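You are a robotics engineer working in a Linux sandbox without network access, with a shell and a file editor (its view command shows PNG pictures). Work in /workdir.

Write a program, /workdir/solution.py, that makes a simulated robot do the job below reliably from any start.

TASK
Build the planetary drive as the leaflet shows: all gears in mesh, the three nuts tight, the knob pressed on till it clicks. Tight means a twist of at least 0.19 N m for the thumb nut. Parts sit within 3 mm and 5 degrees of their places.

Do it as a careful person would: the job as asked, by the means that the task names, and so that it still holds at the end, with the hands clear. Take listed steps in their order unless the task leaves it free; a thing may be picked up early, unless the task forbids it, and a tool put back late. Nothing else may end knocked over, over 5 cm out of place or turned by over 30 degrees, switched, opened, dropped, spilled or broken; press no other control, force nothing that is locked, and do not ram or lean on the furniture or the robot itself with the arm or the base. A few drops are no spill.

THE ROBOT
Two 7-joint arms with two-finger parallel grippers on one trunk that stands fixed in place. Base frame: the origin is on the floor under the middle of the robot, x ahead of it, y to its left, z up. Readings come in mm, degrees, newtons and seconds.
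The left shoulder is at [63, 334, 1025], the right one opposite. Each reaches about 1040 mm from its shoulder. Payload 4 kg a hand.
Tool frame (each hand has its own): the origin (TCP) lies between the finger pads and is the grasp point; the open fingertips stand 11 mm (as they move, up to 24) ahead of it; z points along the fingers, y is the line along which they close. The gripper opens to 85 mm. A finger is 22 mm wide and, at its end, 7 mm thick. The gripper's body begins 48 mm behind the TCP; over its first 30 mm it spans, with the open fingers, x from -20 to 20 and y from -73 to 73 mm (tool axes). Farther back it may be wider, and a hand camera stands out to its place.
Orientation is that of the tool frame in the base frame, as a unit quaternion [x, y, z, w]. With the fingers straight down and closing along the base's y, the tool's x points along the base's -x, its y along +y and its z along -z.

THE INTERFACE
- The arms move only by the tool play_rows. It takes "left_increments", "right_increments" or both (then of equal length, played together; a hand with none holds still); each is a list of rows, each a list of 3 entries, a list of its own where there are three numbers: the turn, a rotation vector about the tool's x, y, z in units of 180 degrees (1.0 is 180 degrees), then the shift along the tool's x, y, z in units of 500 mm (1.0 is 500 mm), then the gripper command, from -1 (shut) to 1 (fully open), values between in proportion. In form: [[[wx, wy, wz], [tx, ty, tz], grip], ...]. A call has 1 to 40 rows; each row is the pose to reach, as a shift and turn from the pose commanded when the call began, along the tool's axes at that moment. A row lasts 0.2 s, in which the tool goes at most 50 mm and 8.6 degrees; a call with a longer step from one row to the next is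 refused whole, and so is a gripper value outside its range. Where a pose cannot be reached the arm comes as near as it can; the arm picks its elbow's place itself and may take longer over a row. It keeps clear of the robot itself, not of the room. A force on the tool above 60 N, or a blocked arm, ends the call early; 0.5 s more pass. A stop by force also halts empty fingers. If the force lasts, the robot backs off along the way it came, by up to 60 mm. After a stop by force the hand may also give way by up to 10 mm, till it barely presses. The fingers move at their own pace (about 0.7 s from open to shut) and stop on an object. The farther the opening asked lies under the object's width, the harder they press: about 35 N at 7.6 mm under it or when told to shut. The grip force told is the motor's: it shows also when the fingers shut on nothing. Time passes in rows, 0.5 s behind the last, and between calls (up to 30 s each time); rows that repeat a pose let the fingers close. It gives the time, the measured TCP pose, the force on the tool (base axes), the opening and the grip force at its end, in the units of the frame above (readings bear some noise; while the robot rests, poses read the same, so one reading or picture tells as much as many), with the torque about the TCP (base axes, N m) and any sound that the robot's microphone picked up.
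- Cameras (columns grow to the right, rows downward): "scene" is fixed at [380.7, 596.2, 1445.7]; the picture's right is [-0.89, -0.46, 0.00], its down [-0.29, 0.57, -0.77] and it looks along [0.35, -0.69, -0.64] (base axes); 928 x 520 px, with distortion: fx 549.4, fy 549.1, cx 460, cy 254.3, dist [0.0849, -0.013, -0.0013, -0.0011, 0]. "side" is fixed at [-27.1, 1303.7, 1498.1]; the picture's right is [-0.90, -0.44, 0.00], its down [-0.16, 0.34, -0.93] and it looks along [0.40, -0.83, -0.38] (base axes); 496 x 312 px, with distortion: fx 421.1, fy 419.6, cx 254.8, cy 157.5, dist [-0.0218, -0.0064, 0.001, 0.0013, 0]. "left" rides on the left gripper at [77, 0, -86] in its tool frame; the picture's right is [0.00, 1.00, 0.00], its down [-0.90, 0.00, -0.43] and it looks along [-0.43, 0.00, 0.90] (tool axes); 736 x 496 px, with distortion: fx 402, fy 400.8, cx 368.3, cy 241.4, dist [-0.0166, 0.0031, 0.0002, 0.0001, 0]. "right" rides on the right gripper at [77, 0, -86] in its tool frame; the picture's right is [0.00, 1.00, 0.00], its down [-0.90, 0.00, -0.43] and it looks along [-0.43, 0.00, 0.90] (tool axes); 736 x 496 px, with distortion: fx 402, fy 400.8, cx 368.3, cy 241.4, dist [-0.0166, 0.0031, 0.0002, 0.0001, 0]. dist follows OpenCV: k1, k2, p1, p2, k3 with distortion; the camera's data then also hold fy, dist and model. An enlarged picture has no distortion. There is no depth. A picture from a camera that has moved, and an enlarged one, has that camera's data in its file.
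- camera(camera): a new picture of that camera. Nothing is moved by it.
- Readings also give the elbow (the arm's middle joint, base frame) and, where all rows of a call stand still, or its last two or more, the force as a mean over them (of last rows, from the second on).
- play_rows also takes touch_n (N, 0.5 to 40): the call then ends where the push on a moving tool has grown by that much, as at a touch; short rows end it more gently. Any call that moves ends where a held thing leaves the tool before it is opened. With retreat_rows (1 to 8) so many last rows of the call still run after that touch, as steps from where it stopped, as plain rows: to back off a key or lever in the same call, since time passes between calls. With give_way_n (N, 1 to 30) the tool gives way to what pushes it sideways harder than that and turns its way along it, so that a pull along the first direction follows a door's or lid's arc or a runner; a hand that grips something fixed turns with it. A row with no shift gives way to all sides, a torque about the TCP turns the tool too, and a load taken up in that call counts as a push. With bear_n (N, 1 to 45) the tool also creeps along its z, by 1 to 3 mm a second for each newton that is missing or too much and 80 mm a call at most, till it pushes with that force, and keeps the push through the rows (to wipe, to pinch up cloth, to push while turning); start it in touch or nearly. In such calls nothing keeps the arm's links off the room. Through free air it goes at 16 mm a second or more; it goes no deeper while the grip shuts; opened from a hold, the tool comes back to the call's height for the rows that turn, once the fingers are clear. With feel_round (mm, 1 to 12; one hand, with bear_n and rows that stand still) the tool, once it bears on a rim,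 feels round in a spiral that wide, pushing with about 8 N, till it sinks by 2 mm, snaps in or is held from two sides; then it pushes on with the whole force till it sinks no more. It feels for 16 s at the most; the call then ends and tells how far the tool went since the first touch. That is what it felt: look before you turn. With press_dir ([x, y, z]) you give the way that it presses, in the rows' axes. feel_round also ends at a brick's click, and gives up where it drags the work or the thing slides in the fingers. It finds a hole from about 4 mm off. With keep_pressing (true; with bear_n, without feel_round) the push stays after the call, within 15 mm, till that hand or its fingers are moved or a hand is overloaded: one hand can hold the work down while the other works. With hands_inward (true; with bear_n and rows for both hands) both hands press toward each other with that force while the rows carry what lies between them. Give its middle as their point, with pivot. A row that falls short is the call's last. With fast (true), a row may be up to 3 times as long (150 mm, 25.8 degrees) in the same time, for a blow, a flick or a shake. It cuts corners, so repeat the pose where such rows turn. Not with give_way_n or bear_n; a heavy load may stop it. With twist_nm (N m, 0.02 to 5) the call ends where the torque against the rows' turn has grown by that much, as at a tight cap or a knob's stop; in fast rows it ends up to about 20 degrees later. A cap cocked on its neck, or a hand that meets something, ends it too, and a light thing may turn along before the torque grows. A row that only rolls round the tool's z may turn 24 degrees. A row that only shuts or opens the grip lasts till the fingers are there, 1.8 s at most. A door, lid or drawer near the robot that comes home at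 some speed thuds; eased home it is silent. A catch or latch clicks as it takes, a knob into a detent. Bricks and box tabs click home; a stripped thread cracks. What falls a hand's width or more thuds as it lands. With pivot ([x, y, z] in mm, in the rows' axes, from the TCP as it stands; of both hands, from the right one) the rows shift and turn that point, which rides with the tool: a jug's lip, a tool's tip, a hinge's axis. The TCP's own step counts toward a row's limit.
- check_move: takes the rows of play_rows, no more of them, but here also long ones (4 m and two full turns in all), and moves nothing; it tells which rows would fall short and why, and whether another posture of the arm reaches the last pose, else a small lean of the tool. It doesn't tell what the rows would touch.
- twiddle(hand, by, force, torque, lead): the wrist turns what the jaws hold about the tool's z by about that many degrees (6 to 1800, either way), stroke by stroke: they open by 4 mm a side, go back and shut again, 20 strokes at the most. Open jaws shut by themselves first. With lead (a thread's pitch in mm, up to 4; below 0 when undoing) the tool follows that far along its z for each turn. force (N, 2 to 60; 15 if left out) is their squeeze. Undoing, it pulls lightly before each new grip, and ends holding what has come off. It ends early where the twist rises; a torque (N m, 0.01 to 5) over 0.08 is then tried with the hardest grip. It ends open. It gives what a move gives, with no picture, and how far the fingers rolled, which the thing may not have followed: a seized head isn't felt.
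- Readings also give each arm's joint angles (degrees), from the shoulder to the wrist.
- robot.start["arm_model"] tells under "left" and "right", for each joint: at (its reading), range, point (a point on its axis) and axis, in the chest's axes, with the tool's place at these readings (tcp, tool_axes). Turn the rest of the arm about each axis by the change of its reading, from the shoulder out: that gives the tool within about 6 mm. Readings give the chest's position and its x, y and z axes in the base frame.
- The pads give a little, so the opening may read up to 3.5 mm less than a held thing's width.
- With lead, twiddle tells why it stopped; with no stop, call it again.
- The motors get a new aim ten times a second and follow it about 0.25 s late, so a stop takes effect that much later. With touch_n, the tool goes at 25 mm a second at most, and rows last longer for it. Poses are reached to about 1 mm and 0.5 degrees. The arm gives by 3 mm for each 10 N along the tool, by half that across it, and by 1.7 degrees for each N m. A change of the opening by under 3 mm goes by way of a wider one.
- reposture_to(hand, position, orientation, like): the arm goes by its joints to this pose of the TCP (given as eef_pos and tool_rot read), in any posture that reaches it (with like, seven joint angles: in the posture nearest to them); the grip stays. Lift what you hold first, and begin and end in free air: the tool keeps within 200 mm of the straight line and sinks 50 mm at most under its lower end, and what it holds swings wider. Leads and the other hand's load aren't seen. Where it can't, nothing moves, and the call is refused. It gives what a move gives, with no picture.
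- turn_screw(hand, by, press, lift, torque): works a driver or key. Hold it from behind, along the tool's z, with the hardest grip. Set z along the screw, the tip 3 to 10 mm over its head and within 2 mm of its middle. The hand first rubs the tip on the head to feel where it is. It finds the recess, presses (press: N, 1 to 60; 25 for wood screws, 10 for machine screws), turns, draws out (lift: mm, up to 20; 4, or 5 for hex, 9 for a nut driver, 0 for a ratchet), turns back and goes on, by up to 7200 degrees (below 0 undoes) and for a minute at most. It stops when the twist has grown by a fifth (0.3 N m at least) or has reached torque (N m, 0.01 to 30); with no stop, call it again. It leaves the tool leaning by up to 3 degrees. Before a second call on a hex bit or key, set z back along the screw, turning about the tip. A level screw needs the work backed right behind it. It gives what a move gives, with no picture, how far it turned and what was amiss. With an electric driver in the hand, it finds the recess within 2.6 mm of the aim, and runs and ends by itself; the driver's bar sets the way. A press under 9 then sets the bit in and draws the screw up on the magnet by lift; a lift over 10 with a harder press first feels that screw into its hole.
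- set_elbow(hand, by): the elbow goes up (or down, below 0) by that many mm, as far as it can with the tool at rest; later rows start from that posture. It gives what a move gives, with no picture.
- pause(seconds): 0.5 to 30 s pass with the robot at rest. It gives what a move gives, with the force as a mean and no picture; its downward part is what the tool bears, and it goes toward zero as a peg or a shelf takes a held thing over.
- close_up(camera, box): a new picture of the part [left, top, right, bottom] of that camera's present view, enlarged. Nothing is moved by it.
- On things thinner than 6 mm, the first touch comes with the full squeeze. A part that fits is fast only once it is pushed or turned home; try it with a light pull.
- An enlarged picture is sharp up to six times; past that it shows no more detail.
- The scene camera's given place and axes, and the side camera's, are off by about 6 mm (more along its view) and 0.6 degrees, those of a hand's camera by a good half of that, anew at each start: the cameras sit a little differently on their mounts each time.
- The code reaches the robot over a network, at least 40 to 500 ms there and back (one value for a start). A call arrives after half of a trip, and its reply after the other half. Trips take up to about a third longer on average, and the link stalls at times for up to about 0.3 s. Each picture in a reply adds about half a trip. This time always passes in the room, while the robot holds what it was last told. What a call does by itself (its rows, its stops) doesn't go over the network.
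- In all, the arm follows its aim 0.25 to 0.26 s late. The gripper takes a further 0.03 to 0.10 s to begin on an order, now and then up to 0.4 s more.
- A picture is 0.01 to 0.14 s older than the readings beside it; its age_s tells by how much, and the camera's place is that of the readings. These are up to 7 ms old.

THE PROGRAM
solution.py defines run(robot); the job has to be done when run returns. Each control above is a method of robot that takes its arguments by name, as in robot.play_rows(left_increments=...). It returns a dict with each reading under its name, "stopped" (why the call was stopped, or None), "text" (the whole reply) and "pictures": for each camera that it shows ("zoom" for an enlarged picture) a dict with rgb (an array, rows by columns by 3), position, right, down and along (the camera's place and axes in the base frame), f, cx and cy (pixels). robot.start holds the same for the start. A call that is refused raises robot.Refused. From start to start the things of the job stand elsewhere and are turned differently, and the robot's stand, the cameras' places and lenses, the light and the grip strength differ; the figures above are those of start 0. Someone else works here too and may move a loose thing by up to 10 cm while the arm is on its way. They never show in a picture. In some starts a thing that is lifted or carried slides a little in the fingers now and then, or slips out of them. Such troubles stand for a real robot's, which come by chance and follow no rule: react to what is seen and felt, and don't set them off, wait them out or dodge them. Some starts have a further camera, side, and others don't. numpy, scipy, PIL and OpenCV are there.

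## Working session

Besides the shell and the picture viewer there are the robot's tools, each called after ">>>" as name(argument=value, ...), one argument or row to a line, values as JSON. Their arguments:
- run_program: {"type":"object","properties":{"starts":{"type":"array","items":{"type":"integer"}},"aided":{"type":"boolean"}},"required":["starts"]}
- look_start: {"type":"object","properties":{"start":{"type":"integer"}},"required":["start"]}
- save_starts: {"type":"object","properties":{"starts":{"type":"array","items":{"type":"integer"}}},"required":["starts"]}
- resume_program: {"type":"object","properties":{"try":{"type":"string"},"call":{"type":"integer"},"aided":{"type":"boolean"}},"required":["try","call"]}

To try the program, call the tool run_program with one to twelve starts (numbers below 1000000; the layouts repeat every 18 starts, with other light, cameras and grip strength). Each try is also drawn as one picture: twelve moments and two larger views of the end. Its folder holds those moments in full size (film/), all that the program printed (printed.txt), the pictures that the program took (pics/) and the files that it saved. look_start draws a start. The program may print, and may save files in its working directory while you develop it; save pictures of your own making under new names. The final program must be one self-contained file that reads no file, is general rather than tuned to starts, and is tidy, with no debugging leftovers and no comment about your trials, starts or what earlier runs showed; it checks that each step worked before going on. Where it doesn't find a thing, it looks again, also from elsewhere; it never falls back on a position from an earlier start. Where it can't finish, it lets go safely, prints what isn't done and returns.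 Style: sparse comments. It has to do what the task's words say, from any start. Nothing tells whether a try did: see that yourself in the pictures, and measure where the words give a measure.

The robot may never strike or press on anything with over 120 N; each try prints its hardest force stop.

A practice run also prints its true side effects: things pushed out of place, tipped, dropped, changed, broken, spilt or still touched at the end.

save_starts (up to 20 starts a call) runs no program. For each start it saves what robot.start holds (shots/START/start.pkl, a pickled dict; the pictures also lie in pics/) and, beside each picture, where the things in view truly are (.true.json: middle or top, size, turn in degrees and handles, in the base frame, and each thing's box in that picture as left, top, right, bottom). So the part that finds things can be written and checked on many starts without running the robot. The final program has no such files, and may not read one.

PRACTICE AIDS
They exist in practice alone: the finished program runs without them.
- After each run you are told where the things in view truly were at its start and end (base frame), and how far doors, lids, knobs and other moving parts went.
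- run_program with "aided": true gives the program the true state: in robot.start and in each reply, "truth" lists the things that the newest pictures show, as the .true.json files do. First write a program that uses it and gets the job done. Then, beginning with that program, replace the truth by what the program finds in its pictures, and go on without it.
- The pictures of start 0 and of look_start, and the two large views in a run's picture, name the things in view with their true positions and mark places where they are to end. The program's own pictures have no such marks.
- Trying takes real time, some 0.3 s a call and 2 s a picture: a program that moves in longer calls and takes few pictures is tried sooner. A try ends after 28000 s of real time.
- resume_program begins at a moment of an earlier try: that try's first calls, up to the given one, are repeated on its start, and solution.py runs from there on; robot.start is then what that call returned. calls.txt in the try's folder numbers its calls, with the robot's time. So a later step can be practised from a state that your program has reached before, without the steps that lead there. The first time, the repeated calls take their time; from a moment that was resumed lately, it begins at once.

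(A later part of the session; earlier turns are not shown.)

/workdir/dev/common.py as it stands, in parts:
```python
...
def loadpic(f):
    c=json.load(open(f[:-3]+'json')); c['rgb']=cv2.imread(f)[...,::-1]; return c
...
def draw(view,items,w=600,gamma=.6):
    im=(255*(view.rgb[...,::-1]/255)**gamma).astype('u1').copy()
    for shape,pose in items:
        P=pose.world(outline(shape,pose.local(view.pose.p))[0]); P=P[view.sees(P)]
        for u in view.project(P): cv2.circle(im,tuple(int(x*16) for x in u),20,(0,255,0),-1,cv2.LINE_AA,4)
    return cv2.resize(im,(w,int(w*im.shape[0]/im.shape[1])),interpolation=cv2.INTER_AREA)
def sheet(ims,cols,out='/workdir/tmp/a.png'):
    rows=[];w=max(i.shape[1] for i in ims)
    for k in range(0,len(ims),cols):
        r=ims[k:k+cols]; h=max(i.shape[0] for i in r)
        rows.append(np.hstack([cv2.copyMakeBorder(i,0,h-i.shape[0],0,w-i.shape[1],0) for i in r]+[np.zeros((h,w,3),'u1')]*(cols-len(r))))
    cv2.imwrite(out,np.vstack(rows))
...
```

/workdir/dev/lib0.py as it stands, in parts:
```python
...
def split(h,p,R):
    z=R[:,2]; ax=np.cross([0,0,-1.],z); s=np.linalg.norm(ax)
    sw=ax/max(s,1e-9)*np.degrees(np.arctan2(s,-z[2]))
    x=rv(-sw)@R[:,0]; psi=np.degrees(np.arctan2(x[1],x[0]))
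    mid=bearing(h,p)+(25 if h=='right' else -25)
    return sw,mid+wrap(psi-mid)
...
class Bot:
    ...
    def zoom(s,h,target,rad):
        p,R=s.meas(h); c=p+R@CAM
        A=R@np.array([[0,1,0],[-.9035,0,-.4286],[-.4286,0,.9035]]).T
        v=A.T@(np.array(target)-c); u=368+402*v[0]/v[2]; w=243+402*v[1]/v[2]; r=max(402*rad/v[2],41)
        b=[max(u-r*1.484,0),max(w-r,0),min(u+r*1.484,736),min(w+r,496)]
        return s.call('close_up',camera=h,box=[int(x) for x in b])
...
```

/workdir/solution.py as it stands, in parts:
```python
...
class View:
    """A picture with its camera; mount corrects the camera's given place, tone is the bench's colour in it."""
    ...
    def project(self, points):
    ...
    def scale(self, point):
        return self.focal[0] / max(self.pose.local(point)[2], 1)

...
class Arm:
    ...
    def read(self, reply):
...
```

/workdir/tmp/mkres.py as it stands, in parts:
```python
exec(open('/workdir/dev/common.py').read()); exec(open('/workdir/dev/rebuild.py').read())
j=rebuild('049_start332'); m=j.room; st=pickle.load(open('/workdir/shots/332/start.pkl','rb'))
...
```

>>> run_program(
  starts=[360,361,364,368,369,370,372,373,376,377],
)

```text
start 360: the program ran to its end; ended at 1853 s after 779 calls; force stops 0; side effects: none; picture: runs/052_start360/film.png
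truly, at the start (base frame, mm): drive base middle [721.0, -102.0, 783.0], turned -83.0 degrees; brass bush middle [656.0, -514.0, 746.0], turned -176.0 degrees; planet gear middle [600.0, 239.0, 755.0], turned 155.0 degrees; brass bush middle [566.0, -261.0, 748.0], turned 59.0 degrees; planet gear middle [578.0, -40.0, 747.0], turned -94.0 degrees; brass bush middle [535.0, -207.0, 748.0], turned -119.0 degrees; planet gear middle [880.0, 164.0, 747.0], turned 167.0 degrees; sun gear middle [528.0, -470.0, 762.0], turned -45.0 degrees; ring gear middle [723.0, 95.0, 755.0], turned -86.0 degrees; gear cover middle [759.0, -443.0, 756.0], turned -73.0 degrees; thumb nut middle [696.0, -319.0, 755.0], turned -129.0 degrees; thumb nut middle [566.0, -149.0, 747.0], turned -112.0 degrees; thumb nut middle [561.0, -304.0, 747.0], turned -90.0 degrees; hand knob middle [583.0, 144.0, 758.0], turned 143.0 degrees; ring gear board middle [692.0, 140.0, 744.0], turned -86.0 degrees; sun gear board middle [706.0, -369.0, 744.0], turned -90.0 degrees
truly, at the end (base frame, mm): drive base middle [721.0, -102.0, 783.0], turned -84.0 degrees; planet gear middle [706.0, -140.0, 805.0], turned -137.0 degrees; brass bush middle [705.0, -140.0, 806.0], turned 54.0 degrees; planet gear middle [762.0, -98.0, 805.0], turned -162.0 degrees; brass bush middle [698.0, -70.0, 806.0], turned -113.0 degrees; planet gear middle [697.0, -70.0, 805.0], turned 174.0 degrees; sun gear middle [721.0, -103.0, 820.0], turned 37.0 degrees; ring gear middle [722.0, -103.0, 805.0], turned -49.0 degrees; gear cover middle [721.0, -103.0, 823.0], turned -84.0 degrees; thumb nut middle [705.0, -139.0, 826.0], turned 152.0 degrees; thumb nut middle [697.0, -70.0, 826.0], turned -130.0 degrees; thumb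 nut middle [762.0, -98.0, 826.0], turned -88.0 degrees; hand knob middle [721.0, -103.0, 842.0], turned 108.0 degrees; sun gear board middle [706.0, -369.0, 744.0], turned -90.0 degrees; new pinion middle [677.0, 360.0, 754.0], turned -90.0 degrees; spares tray middle [677.0, 360.0, 749.0], turned -90.0 degrees
The planetary drive is built.

start 361: the program ran to its end; ended at 1599 s after 697 calls; force stops 0; side effects: none; picture: runs/052_start361/film.png
truly, at the start (base frame, mm): drive base middle [732.0, -110.0, 783.0], turned -90.0 degrees; brass bush middle [622.0, -336.0, 756.0], turned -23.0 degrees; planet gear middle [881.0, 183.0, 747.0], turned -8.0 degrees; brass bush middle [573.0, -512.0, 748.0], turned -25.0 degrees; planet gear middle [584.0, 111.0, 753.0], turned 0.0 degrees; brass bush middle [768.0, -299.0, 756.0], turned 135.0 degrees; planet gear middle [614.0, 207.0, 755.0], turned -157.0 degrees; sun gear middle [572.0, -90.0, 762.0], turned -147.0 degrees; ring gear middle [744.0, 63.0, 755.0], turned 176.0 degrees; gear cover middle [793.0, -435.0, 756.0], turned 93.0 degrees; thumb nut middle [557.0, -258.0, 747.0], turned 167.0 degrees; thumb nut middle [565.0, -192.0, 747.0], turned -114.0 degrees; thumb nut middle [655.0, -218.0, 751.0], turned 16.0 degrees; hand knob middle [573.0, 54.0, 750.0], turned -174.0 degrees; ring gear board middle [707.0, 135.0, 744.0], turned -90.0 degrees; sun gear board middle [707.0, -355.0, 744.0], turned -90.0 degrees
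truly, at the end (base frame, mm): drive base middle [732.0, -110.0, 783.0], turned -90.0 degrees; brass bush middle [773.0, -110.0, 806.0], turned 73.0 degrees; planet gear middle [773.0, -109.0, 805.0], turned -23.0 degrees; brass bush middle [712.0, -145.0, 806.0], turned -6.0 degrees; planet gear middle [712.0, -75.0, 805.0], turned -24.0 degrees; brass bush middle [712.0, -75.0, 806.0], turned 136.0 degrees; planet gear middle [712.0, -145.0, 805.0], turned -95.0 degrees; sun gear middle [732.0, -110.0, 820.0], turned 179.0 degrees; ring gear middle [732.0, -110.0, 805.0], turned -175.0 degrees; gear cover middle [732.0, -110.0, 823.0], turned 150.0 degrees; thumb nut middle [773.0, -110.0, 826.0], turned 137.0 degrees; thumb nut middle [712.0, -75.0, 826.0], turned -137.0 degrees; thumb nut middle [712.0, -145.0, 826.0], turned 28.0 degrees; hand knob middle [732.0, -110.0, 842.0], turned -166.0 degrees; sun gear board middle [707.0, -355.0, 744.0], turned -90.0 degrees; rack jaw middle [670.0, 540.0, 817.0], turned 90.0 degrees
The planetary drive is built.

start 364: the program ran to its end; ended at 1403 s after 651 calls; force stops 0; side effects: none; picture: runs/052_start364/film.png
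truly, at the start (base frame, mm): drive base middle [561.0, 552.0, 783.0], turned -43.0 degrees; brass bush middle [813.0, 221.0, 748.0], turned 88.0 degrees; planet gear middle [147.0, 732.0, 747.0], turned -151.0 degrees; brass bush middle [557.0, 379.0, 756.0], turned -68.0 degrees; planet gear middle [477.0, 942.0, 747.0], turned -91.0 degrees; brass bush middle [501.0, 450.0, 748.0], turned 169.0 degrees; planet gear middle [289.0, 895.0, 747.0], turned 129.0 degrees; sun gear middle [479.0, 392.0, 762.0], turned 20.0 degrees; ring gear middle [369.0, 634.0, 755.0], turned 137.0 degrees; gear cover middle [776.0, 333.0, 756.0], turned -47.0 degrees; thumb nut middle [439.0, 447.0, 747.0], turned -90.0 degrees; thumb nut middle [859.0, 441.0, 747.0], turned 25.0 degrees; thumb nut middle [704.0, 146.0, 747.0], turned 162.0 degrees; hand knob middle [284.0, 719.0, 758.0], turned 122.0 degrees; door middle [334.0, -334.0, 999.0], turned to 0.0 degrees (shut 0.0, open 100.0); ring gear board middle [369.0, 701.0, 744.0], turned -45.0 degrees
truly, at the end (base frame, mm): drive base middle [562.0, 552.0, 783.0], turned -43.0 degrees; planet gear middle [573.0, 514.0, 805.0], turned -169.0 degrees; planet gear middle [589.0, 581.0, 805.0], turned -97.0 degrees; planet gear middle [522.0, 562.0, 805.0], turned 94.0 degrees; sun gear middle [561.0, 552.0, 820.0], turned 17.0 degrees; ring gear middle [562.0, 553.0, 805.0], turned 111.0 degrees; gear cover middle [561.0, 552.0, 823.0], turned -43.0 degrees; thumb nut middle [573.0, 513.0, 826.0], turned -17.0 degrees; thumb nut middle [589.0, 582.0, 826.0], turned -3.0 degrees; thumb nut middle [522.0, 561.0, 826.0], turned -161.0 degrees; hand knob middle [561.0, 552.0, 842.0], turned 125.0 degrees; door middle [334.0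, -334.0, 999.0], turned to 0.0 degrees (shut 0.0, open 100.0); new pinion middle [189.0, 839.0, 754.0], turned -45.0 degrees; spares tray middle [189.0, 839.0, 749.0], turned -45.0 degrees; ring gear board middle [369.0, 701.0, 744.0], turned -45.0 degrees; knurled nut middle [26.0, 945.0, 830.0], turned -45.0 degrees
truly, parts that move: door turns from 0 (shut) to 100 (open) degrees: 0 at the start, 0 to 0 on the way, 0 at the end
The planetary drive is built.

start 368: the program ran to its end; ended at 2108 s after 869 calls; force stops 0; side effects: none; picture: runs/052_start368/film.png
truly, at the start (base frame, mm): drive base middle [733.0, -110.0, 783.0], turned -90.0 degrees; brass bush middle [616.0, -35.0, 748.0], turned 11.0 degrees; planet gear middle [567.0, 272.0, 754.0], turned -17.0 degrees; brass bush middle [569.0, -99.0, 748.0], turned -47.0 degrees; planet gear middle [564.0, 126.0, 755.0], turned -65.0 degrees; brass bush middle [552.0, -365.0, 748.0], turned -98.0 degrees; planet gear middle [640.0, 236.0, 755.0], turned -123.0 degrees; sun gear middle [556.0, -243.0, 762.0], turned -83.0 degrees; ring gear middle [691.0, 90.0, 755.0], turned -89.0 degrees; gear cover middle [758.0, -380.0, 756.0], turned 179.0 degrees; thumb nut middle [724.0, -500.0, 750.0], turned -103.0 degrees; thumb nut middle [605.0, -178.0, 747.0], turned -57.0 degrees; thumb nut middle [557.0, -307.0, 747.0], turned 46.0 degrees; hand knob middle [616.0, -81.0, 750.0], turned -46.0 degrees; sun gear board middle [716.0, -360.0, 744.0], turned -91.0 degrees; ring gear board middle [663.0, 137.0, 744.0], turned -89.0 degrees
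truly, at the end (base frame, mm): drive base middle [733.0, -110.0, 783.0], turned -90.0 degrees; brass bush middle [713.0, -74.0, 806.0], turned -6.0 degrees; planet gear middle [773.0, -111.0, 805.0], turned -147.0 degrees; brass bush middle [773.0, -110.0, 806.0], turned -53.0 degrees; planet gear middle [712.0, -145.0, 805.0], turned -123.0 degrees; brass bush middle [712.0, -145.0, 806.0], turned -78.0 degrees; planet gear middle [713.0, -75.0, 805.0], turned -98.0 degrees; sun gear middle [733.0, -110.0, 820.0], turned -89.0 degrees; ring gear middle [733.0, -111.0, 805.0], turned -57.0 degrees; gear cover middle [734.0, -110.0, 823.0], turned -90.0 degrees; thumb nut middle [713.0, -145.0, 826.0], turned 8.0 degrees; thumb nut middle [713.0, -75.0, 826.0], turned -81.0 degrees; thumb nut middle [774.0, -110.0, 826.0], turned 48.0 degrees; hand knob middle [733.0, -110.0, 842.0], turned -36.0 degrees; knurled nut middle [636.0, 550.0, 830.0], turned -90.0 degrees; sun gear board middle [716.0, -360.0, 744.0], turned -91.0 degrees
Setback: the thumb nut can't be brought to its place as it is held.
Setback: the thumb nut is no longer where it was.
Setback: no thumb nut lies where one seemed to.
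The planetary drive is built.

start 369: the program ran to its end; ended at 1847 s after 750 calls; force stops 0; side effects: none; picture: runs/052_start369/film.png
truly, at the start (base frame, mm): drive base middle [660.0, -206.0, 783.0], turned 16.0 degrees; brass bush middle [837.0, -354.0, 746.0], turned -97.0 degrees; planet gear middle [956.0, 71.0, 747.0], turned 65.0 degrees; brass bush middle [562.0, -521.0, 748.0], turned -58.0 degrees; planet gear middle [552.0, 61.0, 747.0], turned 47.0 degrees; brass bush middle [721.0, -605.0, 748.0], turned -20.0 degrees; planet gear middle [581.0, -30.0, 752.0], turned 58.0 degrees; sun gear middle [661.0, -347.0, 770.0], turned -107.0 degrees; ring gear middle [735.0, -12.0, 755.0], turned -90.0 degrees; gear cover middle [742.0, -510.0, 756.0], turned -90.0 degrees; thumb nut middle [618.0, -453.0, 755.0], turned -60.0 degrees; thumb nut middle [548.0, -338.0, 747.0], turned -96.0 degrees; thumb nut middle [733.0, -365.0, 755.0], turned -179.0 degrees; hand knob middle [521.0, -198.0, 750.0], turned -149.0 degrees; ring gear board middle [707.0, 35.0, 744.0], turned -90.0 degrees; new pinion middle [677.0, 260.0, 754.0], turned -90.0 degrees
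truly, at the end (base frame, mm): drive base middle [660.0, -206.0, 783.0], turned 15.0 degrees; brass bush middle [699.0, -216.0, 806.0], turned -23.0 degrees; planet gear middle [699.0, -215.0, 805.0], turned 62.0 degrees; brass bush middle [632.0, -235.0, 806.0], turned -56.0 degrees; planet gear middle [632.0, -234.0, 805.0], turned 35.0 degrees; brass bush middle [649.0, -167.0, 806.0], turned -26.0 degrees; planet gear middle [649.0, -166.0, 805.0], turned 155.0 degrees; sun gear middle [660.0, -206.0, 820.0], turned -108.0 degrees; ring gear middle [660.0, -205.0, 805.0], turned -112.0 degrees; gear cover middle [660.0, -206.0, 823.0], turned -105.0 degrees; thumb nut middle [631.0, -235.0, 826.0], turned -109.0 degrees; thumb nut middle [699.0, -216.0, 826.0], turned -116.0 degrees; thumb nut middle [649.0, -167.0, 826.0], turned 159.0 degrees; hand knob middle [660.0, -206.0, 842.0], turned -144.0 degrees; door middle [-50.0, -672.0, 999.0], turned to 0.0 degrees (shut 0.0, open 100.0)
truly, parts that move: door turns from 0 (shut) to 100 (open) degrees: 0 at the start, 0 to 0 on the way, 0 at the end
The planetary drive is built.

start 370: the program ran to its end; ended at 1547 s after 724 calls; force stops 0; side effects: none; picture: runs/052_start370/film.png
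truly, at the start (base frame, mm): drive base middle [595.0, 440.0, 783.0], turned -45.0 degrees; brass bush middle [706.0, 151.0, 756.0], turned 12.0 degrees; planet gear middle [351.0, 641.0, 755.0], turned 41.0 degrees; brass bush middle [526.0, 273.0, 748.0], turned -94.0 degrees; planet gear middle [528.0, 794.0, 747.0], turned 22.0 degrees; brass bush middle [728.0, 309.0, 756.0], turned -14.0 degrees; planet gear middle [480.0, 332.0, 747.0], turned 128.0 degrees; sun gear middle [760.0, 352.0, 770.0], turned -46.0 degrees; ring gear middle [447.0, 556.0, 755.0], turned -48.0 degrees; gear cover middle [870.0, 233.0, 756.0], turned 180.0 degrees; thumb nut middle [768.0, 73.0, 750.0], turned 8.0 degrees; thumb nut middle [662.0, 283.0, 755.0], turned 122.0 degrees; thumb nut middle [674.0, 222.0, 755.0], turned 14.0 degrees; hand knob middle [557.0, 313.0, 750.0], turned -166.0 degrees; ring gear board middle [395.0, 572.0, 744.0], turned -48.0 degrees; new pinion middle [224.0, 733.0, 754.0], turned -45.0 degrees
truly, at the end (base frame, mm): drive base middle [595.0, 440.0, 783.0], turned -45.0 degrees; planet gear middle [606.0, 401.0, 805.0], turned 45.0 degrees; planet gear middle [624.0, 468.0, 805.0], turned 22.0 degrees; planet gear middle [557.0, 450.0, 805.0], turned 141.0 degrees; sun gear middle [595.0, 440.0, 820.0], turned -45.0 degrees; ring gear middle [596.0, 440.0, 805.0], turned -79.0 degrees; gear cover middle [596.0, 440.0, 823.0], turned -165.0 degrees; thumb nut middle [556.0, 450.0, 826.0], turned 6.0 degrees; thumb nut middle [606.0, 401.0, 826.0], turned 107.0 degrees; thumb nut middle [624.0, 468.0, 826.0], turned 112.0 degrees; hand knob middle [595.0, 440.0, 842.0], turned -160.0 degrees; knurled nut middle [61.0, 839.0, 830.0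], turned -45.0 degrees; door middle [369.0, -440.0, 999.0], turned to 0.0 degrees (shut 0.0, open 100.0); new pinion middle [224.0, 733.0, 754.0], turned -45.0 degrees; rack jaw middle [92.0, 855.0, 817.0], turned 135.0 degrees; spares tray middle [224.0, 733.0, 749.0], turned -45.0 degrees
truly, parts that move: door turns from 0 (shut) to 100 (open) degrees: 0 at the start, 0 to 0 on the way, 0 at the end
Setback: the thumb nut can't be brought to its place as it is held.
Setback: the left arm was stopped: stopped in row 8 (left hand): the held thing left the tool; the commanded pose is now the measured one.
Setback: no thumb nut lies where one seemed to.
The planetary drive is built.

start 372: the program ran to its end; ended at 2007 s after 813 calls; force stops 0; side effects: none; picture: runs/052_start372/film.png
truly, at the start (base frame, mm): drive base middle [710.0, -54.0, 783.0], turned -89.0 degrees; brass bush middle [569.0, 4.0, 748.0], turned 121.0 degrees; planet gear middle [832.0, 256.0, 754.0], turned 86.0 degrees; brass bush middle [569.0, -51.0, 748.0], turned 9.0 degrees; planet gear middle [586.0, 178.0, 752.0], turned 94.0 degrees; brass bush middle [576.0, 122.0, 748.0], turned 135.0 degrees; planet gear middle [591.0, 283.0, 752.0], turned 178.0 degrees; sun gear middle [604.0, -284.0, 770.0], turned 74.0 degrees; ring gear middle [744.0, 137.0, 755.0], turned -90.0 degrees; gear cover middle [732.0, -338.0, 756.0], turned -91.0 degrees; thumb nut middle [705.0, -213.0, 755.0], turned -157.0 degrees; thumb nut middle [545.0, -117.0, 747.0], turned -172.0 degrees; thumb nut middle [557.0, -175.0, 747.0], turned -55.0 degrees; hand knob middle [593.0, -88.0, 750.0], turned 173.0 degrees; sun gear board middle [698.0, -282.0, 744.0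], turned -91.0 degrees; ring gear board middle [716.0, 185.0, 744.0], turned -90.0 degrees
truly, at the end (base frame, mm): drive base middle [710.0, -54.0, 783.0], turned -89.0 degrees; brass bush middle [690.0, -90.0, 806.0], turned 168.0 degrees; planet gear middle [751.0, -53.0, 805.0], turned 97.0 degrees; brass bush middle [751.0, -53.0, 806.0], turned -49.0 degrees; planet gear middle [689.0, -19.0, 805.0], turned 72.0 degrees; brass bush middle [689.0, -19.0, 806.0], turned 135.0 degrees; planet gear middle [691.0, -89.0, 805.0], turned 121.0 degrees; sun gear middle [710.0, -55.0, 820.0], turned 92.0 degrees; ring gear middle [711.0, -54.0, 805.0], turned -63.0 degrees; gear cover middle [711.0, -54.0, 823.0], turned -89.0 degrees; thumb nut middle [690.0, -90.0, 826.0], turned -92.0 degrees; thumb nut middle [689.0, -20.0, 826.0], turned 169.0 degrees; thumb nut middle [750.0, -53.0, 826.0], turned 53.0 degrees; hand knob middle [710.0, -55.0, 842.0], turned 173.0 degrees; knurled nut middle [636.0, 600.0, 830.0], turned -90.0 degrees; sun gear board middle [698.0, -282.0, 744.0], turned -91.0 degrees
Setback: the left arm was stopped: stopped in row 10 (left hand): the held thing left the tool; the commanded pose is now the measured one.
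The planetary drive is built.

start 373: the program ran to its end; ended at 1765 s after 718 calls; force stops 0; side effects: none; picture: runs/052_start373/film.png
truly, at the start (base frame, mm): drive base middle [726.0, -117.0, 783.0], turned -82.0 degrees; brass bush middle [565.0, -188.0, 748.0], turned 168.0 degrees; planet gear middle [796.0, 285.0, 747.0], turned 148.0 degrees; brass bush middle [724.0, -493.0, 748.0], turned -93.0 degrees; planet gear middle [922.0, 172.0, 747.0], turned 142.0 degrees; brass bush middle [568.0, -349.0, 748.0], turned 5.0 degrees; planet gear middle [581.0, -7.0, 752.0], turned 168.0 degrees; sun gear middle [569.0, -130.0, 762.0], turned -129.0 degrees; ring gear middle [734.0, 80.0, 755.0], turned -88.0 degrees; gear cover middle [687.0, -327.0, 756.0], turned -167.0 degrees; thumb nut middle [552.0, -465.0, 747.0], turned -16.0 degrees; thumb nut middle [548.0, -232.0, 747.0], turned -5.0 degrees; thumb nut middle [928.0, -395.0, 747.0], turned 161.0 degrees; hand knob middle [554.0, 176.0, 750.0], turned -134.0 degrees; ring gear board middle [705.0, 127.0, 744.0], turned -88.0 degrees; sun gear board middle [707.0, -355.0, 744.0], turned -90.0 degrees
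truly, at the end (base frame, mm): drive base middle [726.0, -117.0, 783.0], turned -82.0 degrees; brass bush middle [702.0, -85.0, 806.0], turned -171.0 degrees; planet gear middle [702.0, -85.0, 805.0], turned 79.0 degrees; planet gear middle [766.0, -111.0, 805.0], turned 152.0 degrees; brass bush middle [711.0, -154.0, 806.0], turned 59.0 degrees; planet gear middle [711.0, -154.0, 805.0], turned 127.0 degrees; sun gear middle [727.0, -117.0, 820.0], turned -142.0 degrees; ring gear middle [727.0, -117.0, 805.0], turned -83.0 degrees; gear cover middle [727.0, -118.0, 823.0], turned -82.0 degrees; thumb nut middle [702.0, -85.0, 826.0], turned -148.0 degrees; thumb nut middle [711.0, -154.0, 826.0], turned 1.0 degrees; thumb nut middle [767.0, -111.0, 826.0], turned 155.0 degrees; hand knob middle [727.0, -117.0, 842.0], turned -147.0 degrees; knurled nut middle [636.0, 550.0, 830.0], turned -90.0 degrees; sun gear board middle [707.0, -355.0, 744.0], turned -90.0 degrees; rack jaw middle [670.0, 540.0, 817.0], turned 90.0 degrees
The planetary drive is built.

start 376: the program ran to its end; ended at 1966 s after 770 calls; force stops 0; side effects: none; picture: runs/052_start376/film.png
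truly, at the start (base frame, mm): drive base middle [726.0, -107.0, 783.0], turned -92.0 degrees; brass bush middle [637.0, -340.0, 756.0], turned 13.0 degrees; planet gear middle [870.0, 189.0, 747.0], turned 36.0 degrees; brass bush middle [781.0, -299.0, 756.0], turned -38.0 degrees; planet gear middle [568.0, 301.0, 747.0], turned -22.0 degrees; brass bush middle [560.0, -386.0, 748.0], turned 10.0 degrees; planet gear middle [587.0, -91.0, 747.0], turned -25.0 degrees; sun gear middle [598.0, -451.0, 770.0], turned -169.0 degrees; ring gear middle [720.0, 103.0, 755.0], turned -1.0 degrees; gear cover middle [769.0, -451.0, 756.0], turned -132.0 degrees; thumb nut middle [554.0, -330.0, 747.0], turned -109.0 degrees; thumb nut middle [666.0, -263.0, 755.0], turned -166.0 degrees; thumb nut middle [593.0, -185.0, 747.0], turned -120.0 degrees; hand knob middle [531.0, 98.0, 750.0], turned -174.0 degrees; sun gear board middle [705.0, -367.0, 744.0], turned -90.0 degrees; ring gear board middle [681.0, 133.0, 744.0], turned -92.0 degrees
truly, at the end (base frame, mm): drive base middle [727.0, -106.0, 783.0], turned -92.0 degrees; planet gear middle [705.0, -140.0, 805.0], turned 69.0 degrees; planet gear middle [707.0, -71.0, 805.0], turned -98.0 degrees; planet gear middle [767.0, -108.0, 805.0], turned -26.0 degrees; sun gear middle [727.0, -106.0, 820.0], turned -92.0 degrees; ring gear middle [727.0, -106.0, 805.0], turned 28.0 degrees; gear cover middle [726.0, -106.0, 823.0], turned -92.0 degrees; thumb nut middle [767.0, -108.0, 826.0], turned -108.0 degrees; thumb nut middle [705.0, -141.0, 826.0], turned 65.0 degrees; thumb nut middle [707.0, -71.0, 826.0], turned -141.0 degrees; hand knob middle [727.0, -106.0, 842.0], turned -173.0 degrees; knurled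 nut middle [636.0, 550.0, 830.0], turned -90.0 degrees; sun gear board middle [705.0, -367.0, 744.0], turned -90.0 degrees; rack jaw middle [670.0, 540.0, 817.0], turned 90.0 degrees; shaft bracket middle [677.0, 550.0, 823.0], turned -90.0 degrees; stripped pinion middle [677.0, 549.0, 795.0], turned 0.0 degrees
Setback: the fingers missed the planet gear.
Setback: no planet gear lies where one seemed to.
The planetary drive is built.

start 377: the program ran to its end; ended at 1972 s after 773 calls; force stops 0; side effects: none; picture: runs/052_start377/film.png
truly, at the start (base frame, mm): drive base middle [731.0, -93.0, 783.0], turned -88.0 degrees; brass bush middle [568.0, -167.0, 748.0], turned 23.0 degrees; planet gear middle [923.0, 238.0, 747.0], turned -65.0 degrees; brass bush middle [648.0, -364.0, 756.0], turned 94.0 degrees; planet gear middle [596.0, -95.0, 747.0], turned 130.0 degrees; brass bush middle [551.0, -451.0, 748.0], turned 117.0 degrees; planet gear middle [592.0, 167.0, 754.0], turned -11.0 degrees; sun gear middle [559.0, -351.0, 762.0], turned 76.0 degrees; ring gear middle [735.0, 88.0, 755.0], turned -90.0 degrees; gear cover middle [745.0, -407.0, 756.0], turned -92.0 degrees; thumb nut middle [749.0, -511.0, 747.0], turned -143.0 degrees; thumb nut middle [559.0, -294.0, 747.0], turned -128.0 degrees; thumb nut middle [616.0, -485.0, 750.0], turned -9.0 degrees; hand knob middle [567.0, -243.0, 750.0], turned -100.0 degrees
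truly, at the end (base frame, mm): drive base middle [731.0, -92.0, 783.0], turned -88.0 degrees; brass bush middle [712.0, -128.0, 806.0], turned 39.0 degrees; planet gear middle [710.0, -58.0, 805.0], turned -71.0 degrees; brass bush middle [772.0, -91.0, 806.0], turned 101.0 degrees; planet gear middle [771.0, -91.0, 805.0], turned 121.0 degrees; brass bush middle [710.0, -58.0, 806.0], turned -152.0 degrees; planet gear middle [712.0, -128.0, 805.0], turned 75.0 degrees; sun gear middle [731.0, -92.0, 820.0], turned 123.0 degrees; ring gear middle [732.0, -93.0, 805.0], turned -54.0 degrees; gear cover middle [732.0, -93.0, 823.0], turned -88.0 degrees; thumb nut middle [710.0, -58.0, 826.0], turned -13.0 degrees; thumb nut middle [712.0, -128.0, 826.0], turned 47.0 degrees; hand knob middle [731.0, -92.0, 842.0], turned -99.0 degrees; knurled nut middle [636.0, 550.0, 830.0], turned -90.0 degrees; sun gear board middle [712.0, -350.0, 744.0], turned -92.0 degrees; rack jaw middle [670.0, 540.0, 817.0], turned 90.0 degrees
The planetary drive is built.
```

```bash
cd /workdir && cmp solution.py runs/052_start377/solution.py && timeout 100 python3 - <<'E'
exec(open('/workdir/dev/common.py').read())
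B={360:(721,-102),361:(732,-110),364:(562,552),368:(733,-110),369:(660,-206),370:(595,440),372:(710,-54),373:(726,-117),376:(727,-106),377:(731,-92)}
a,b=[],[]
for n,xy in B.items():
    P=np.r_[xy,813.]; G=[]
    for f in sorted(glob.glob(f'/workdir/runs/052_start{n}/pics/*zoom.png'),key=lambda f:int(os.path.basename(f).split('_')[0]))[45:]:
        v=View(loadpic(f)); u=v.project(P[None])[0]; h,w=v.rgb.shape[:2]
        if abs(u[0]-w/2)<w*.2 and abs(u[1]-h/2)<h*.25 and 85<w/2/v.scale(P)<150:
            s=v.rgb[::8,::8].astype(int); G.append((v,((s[...,2]>1.6*s[...,0])&(s[...,2]>50)).mean(),((s[...,0]>1.5*s[...,1])&(s[...,0]>40)).mean()))
    for out,v in ((a,[g for g in G if g[1]>.03 and g[2]>.05][-1][0]),(b,G[-1][0])):
        im=draw(v,[],384); cv2.putText(im,str(n),(4,20),0,.7,(0,255,255),2); out.append(im)
sheet(a+b,5)
E
```

```text
(no output)
```

View /workdir/tmp/a.png

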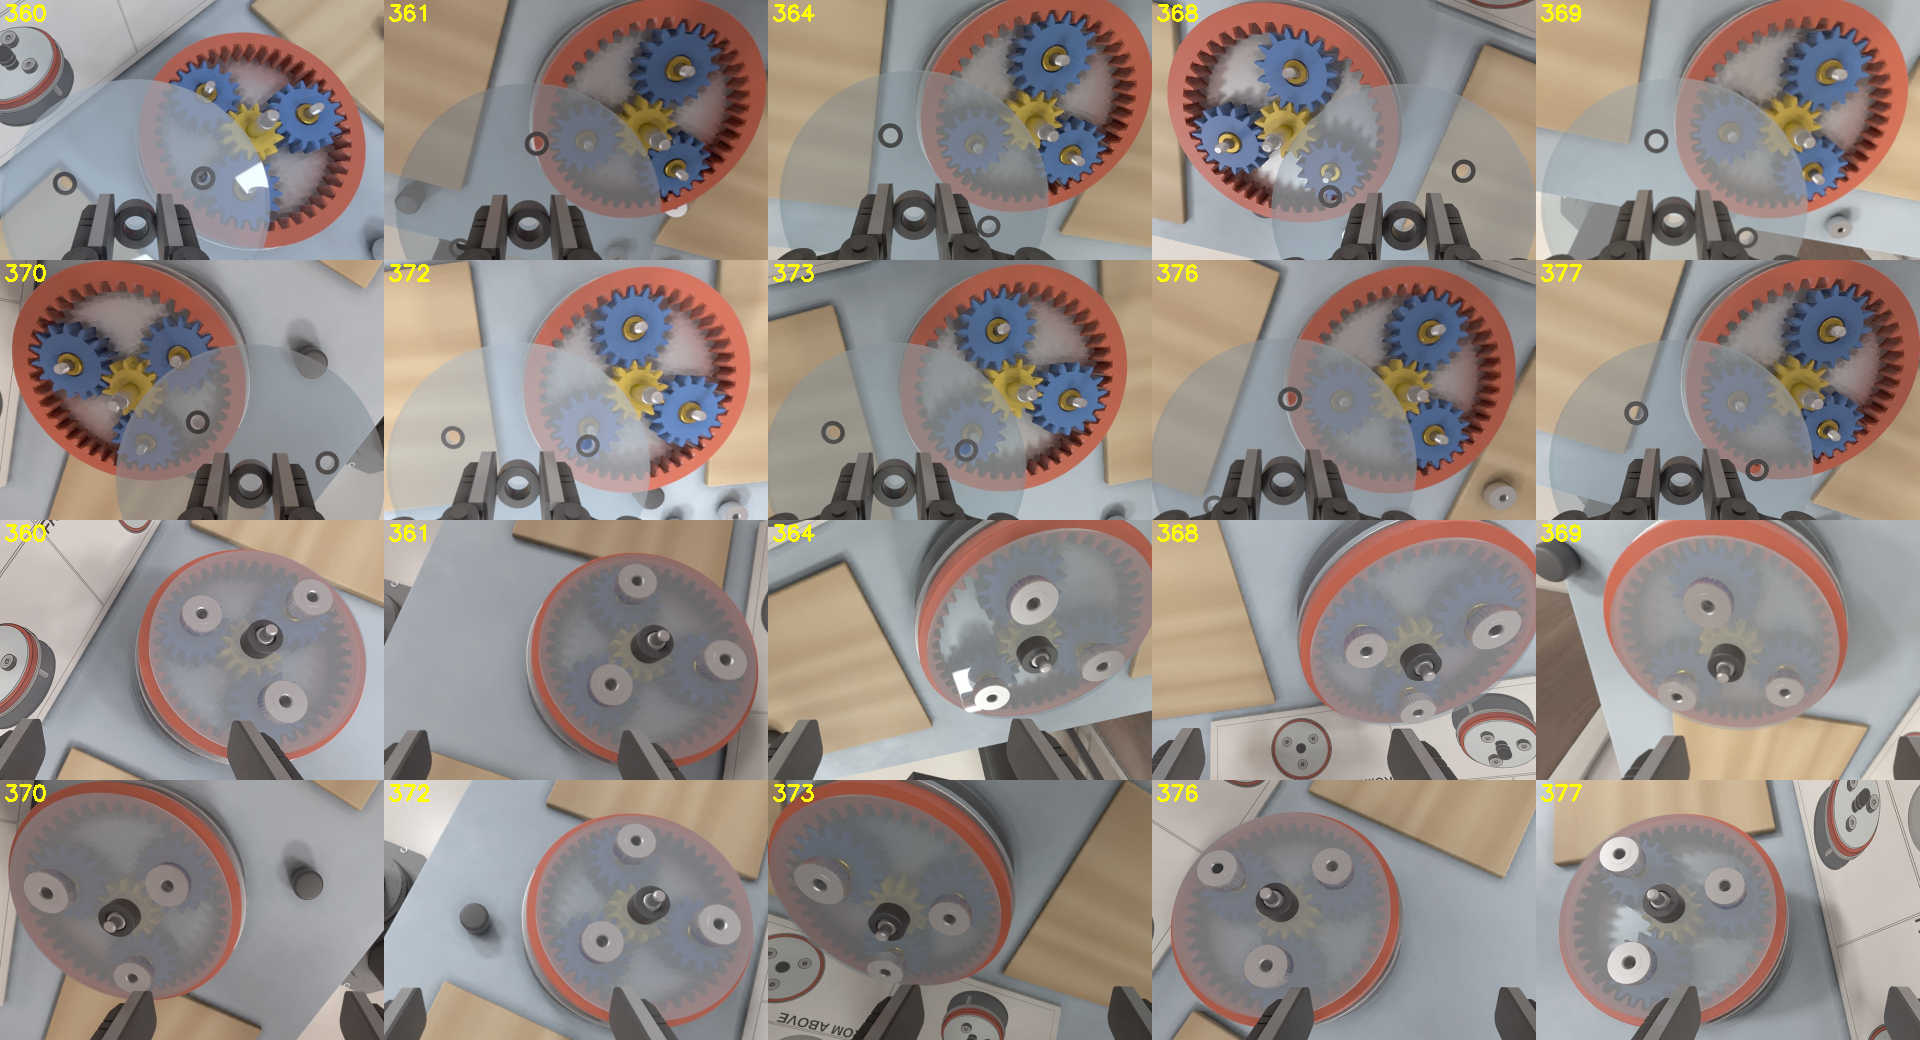

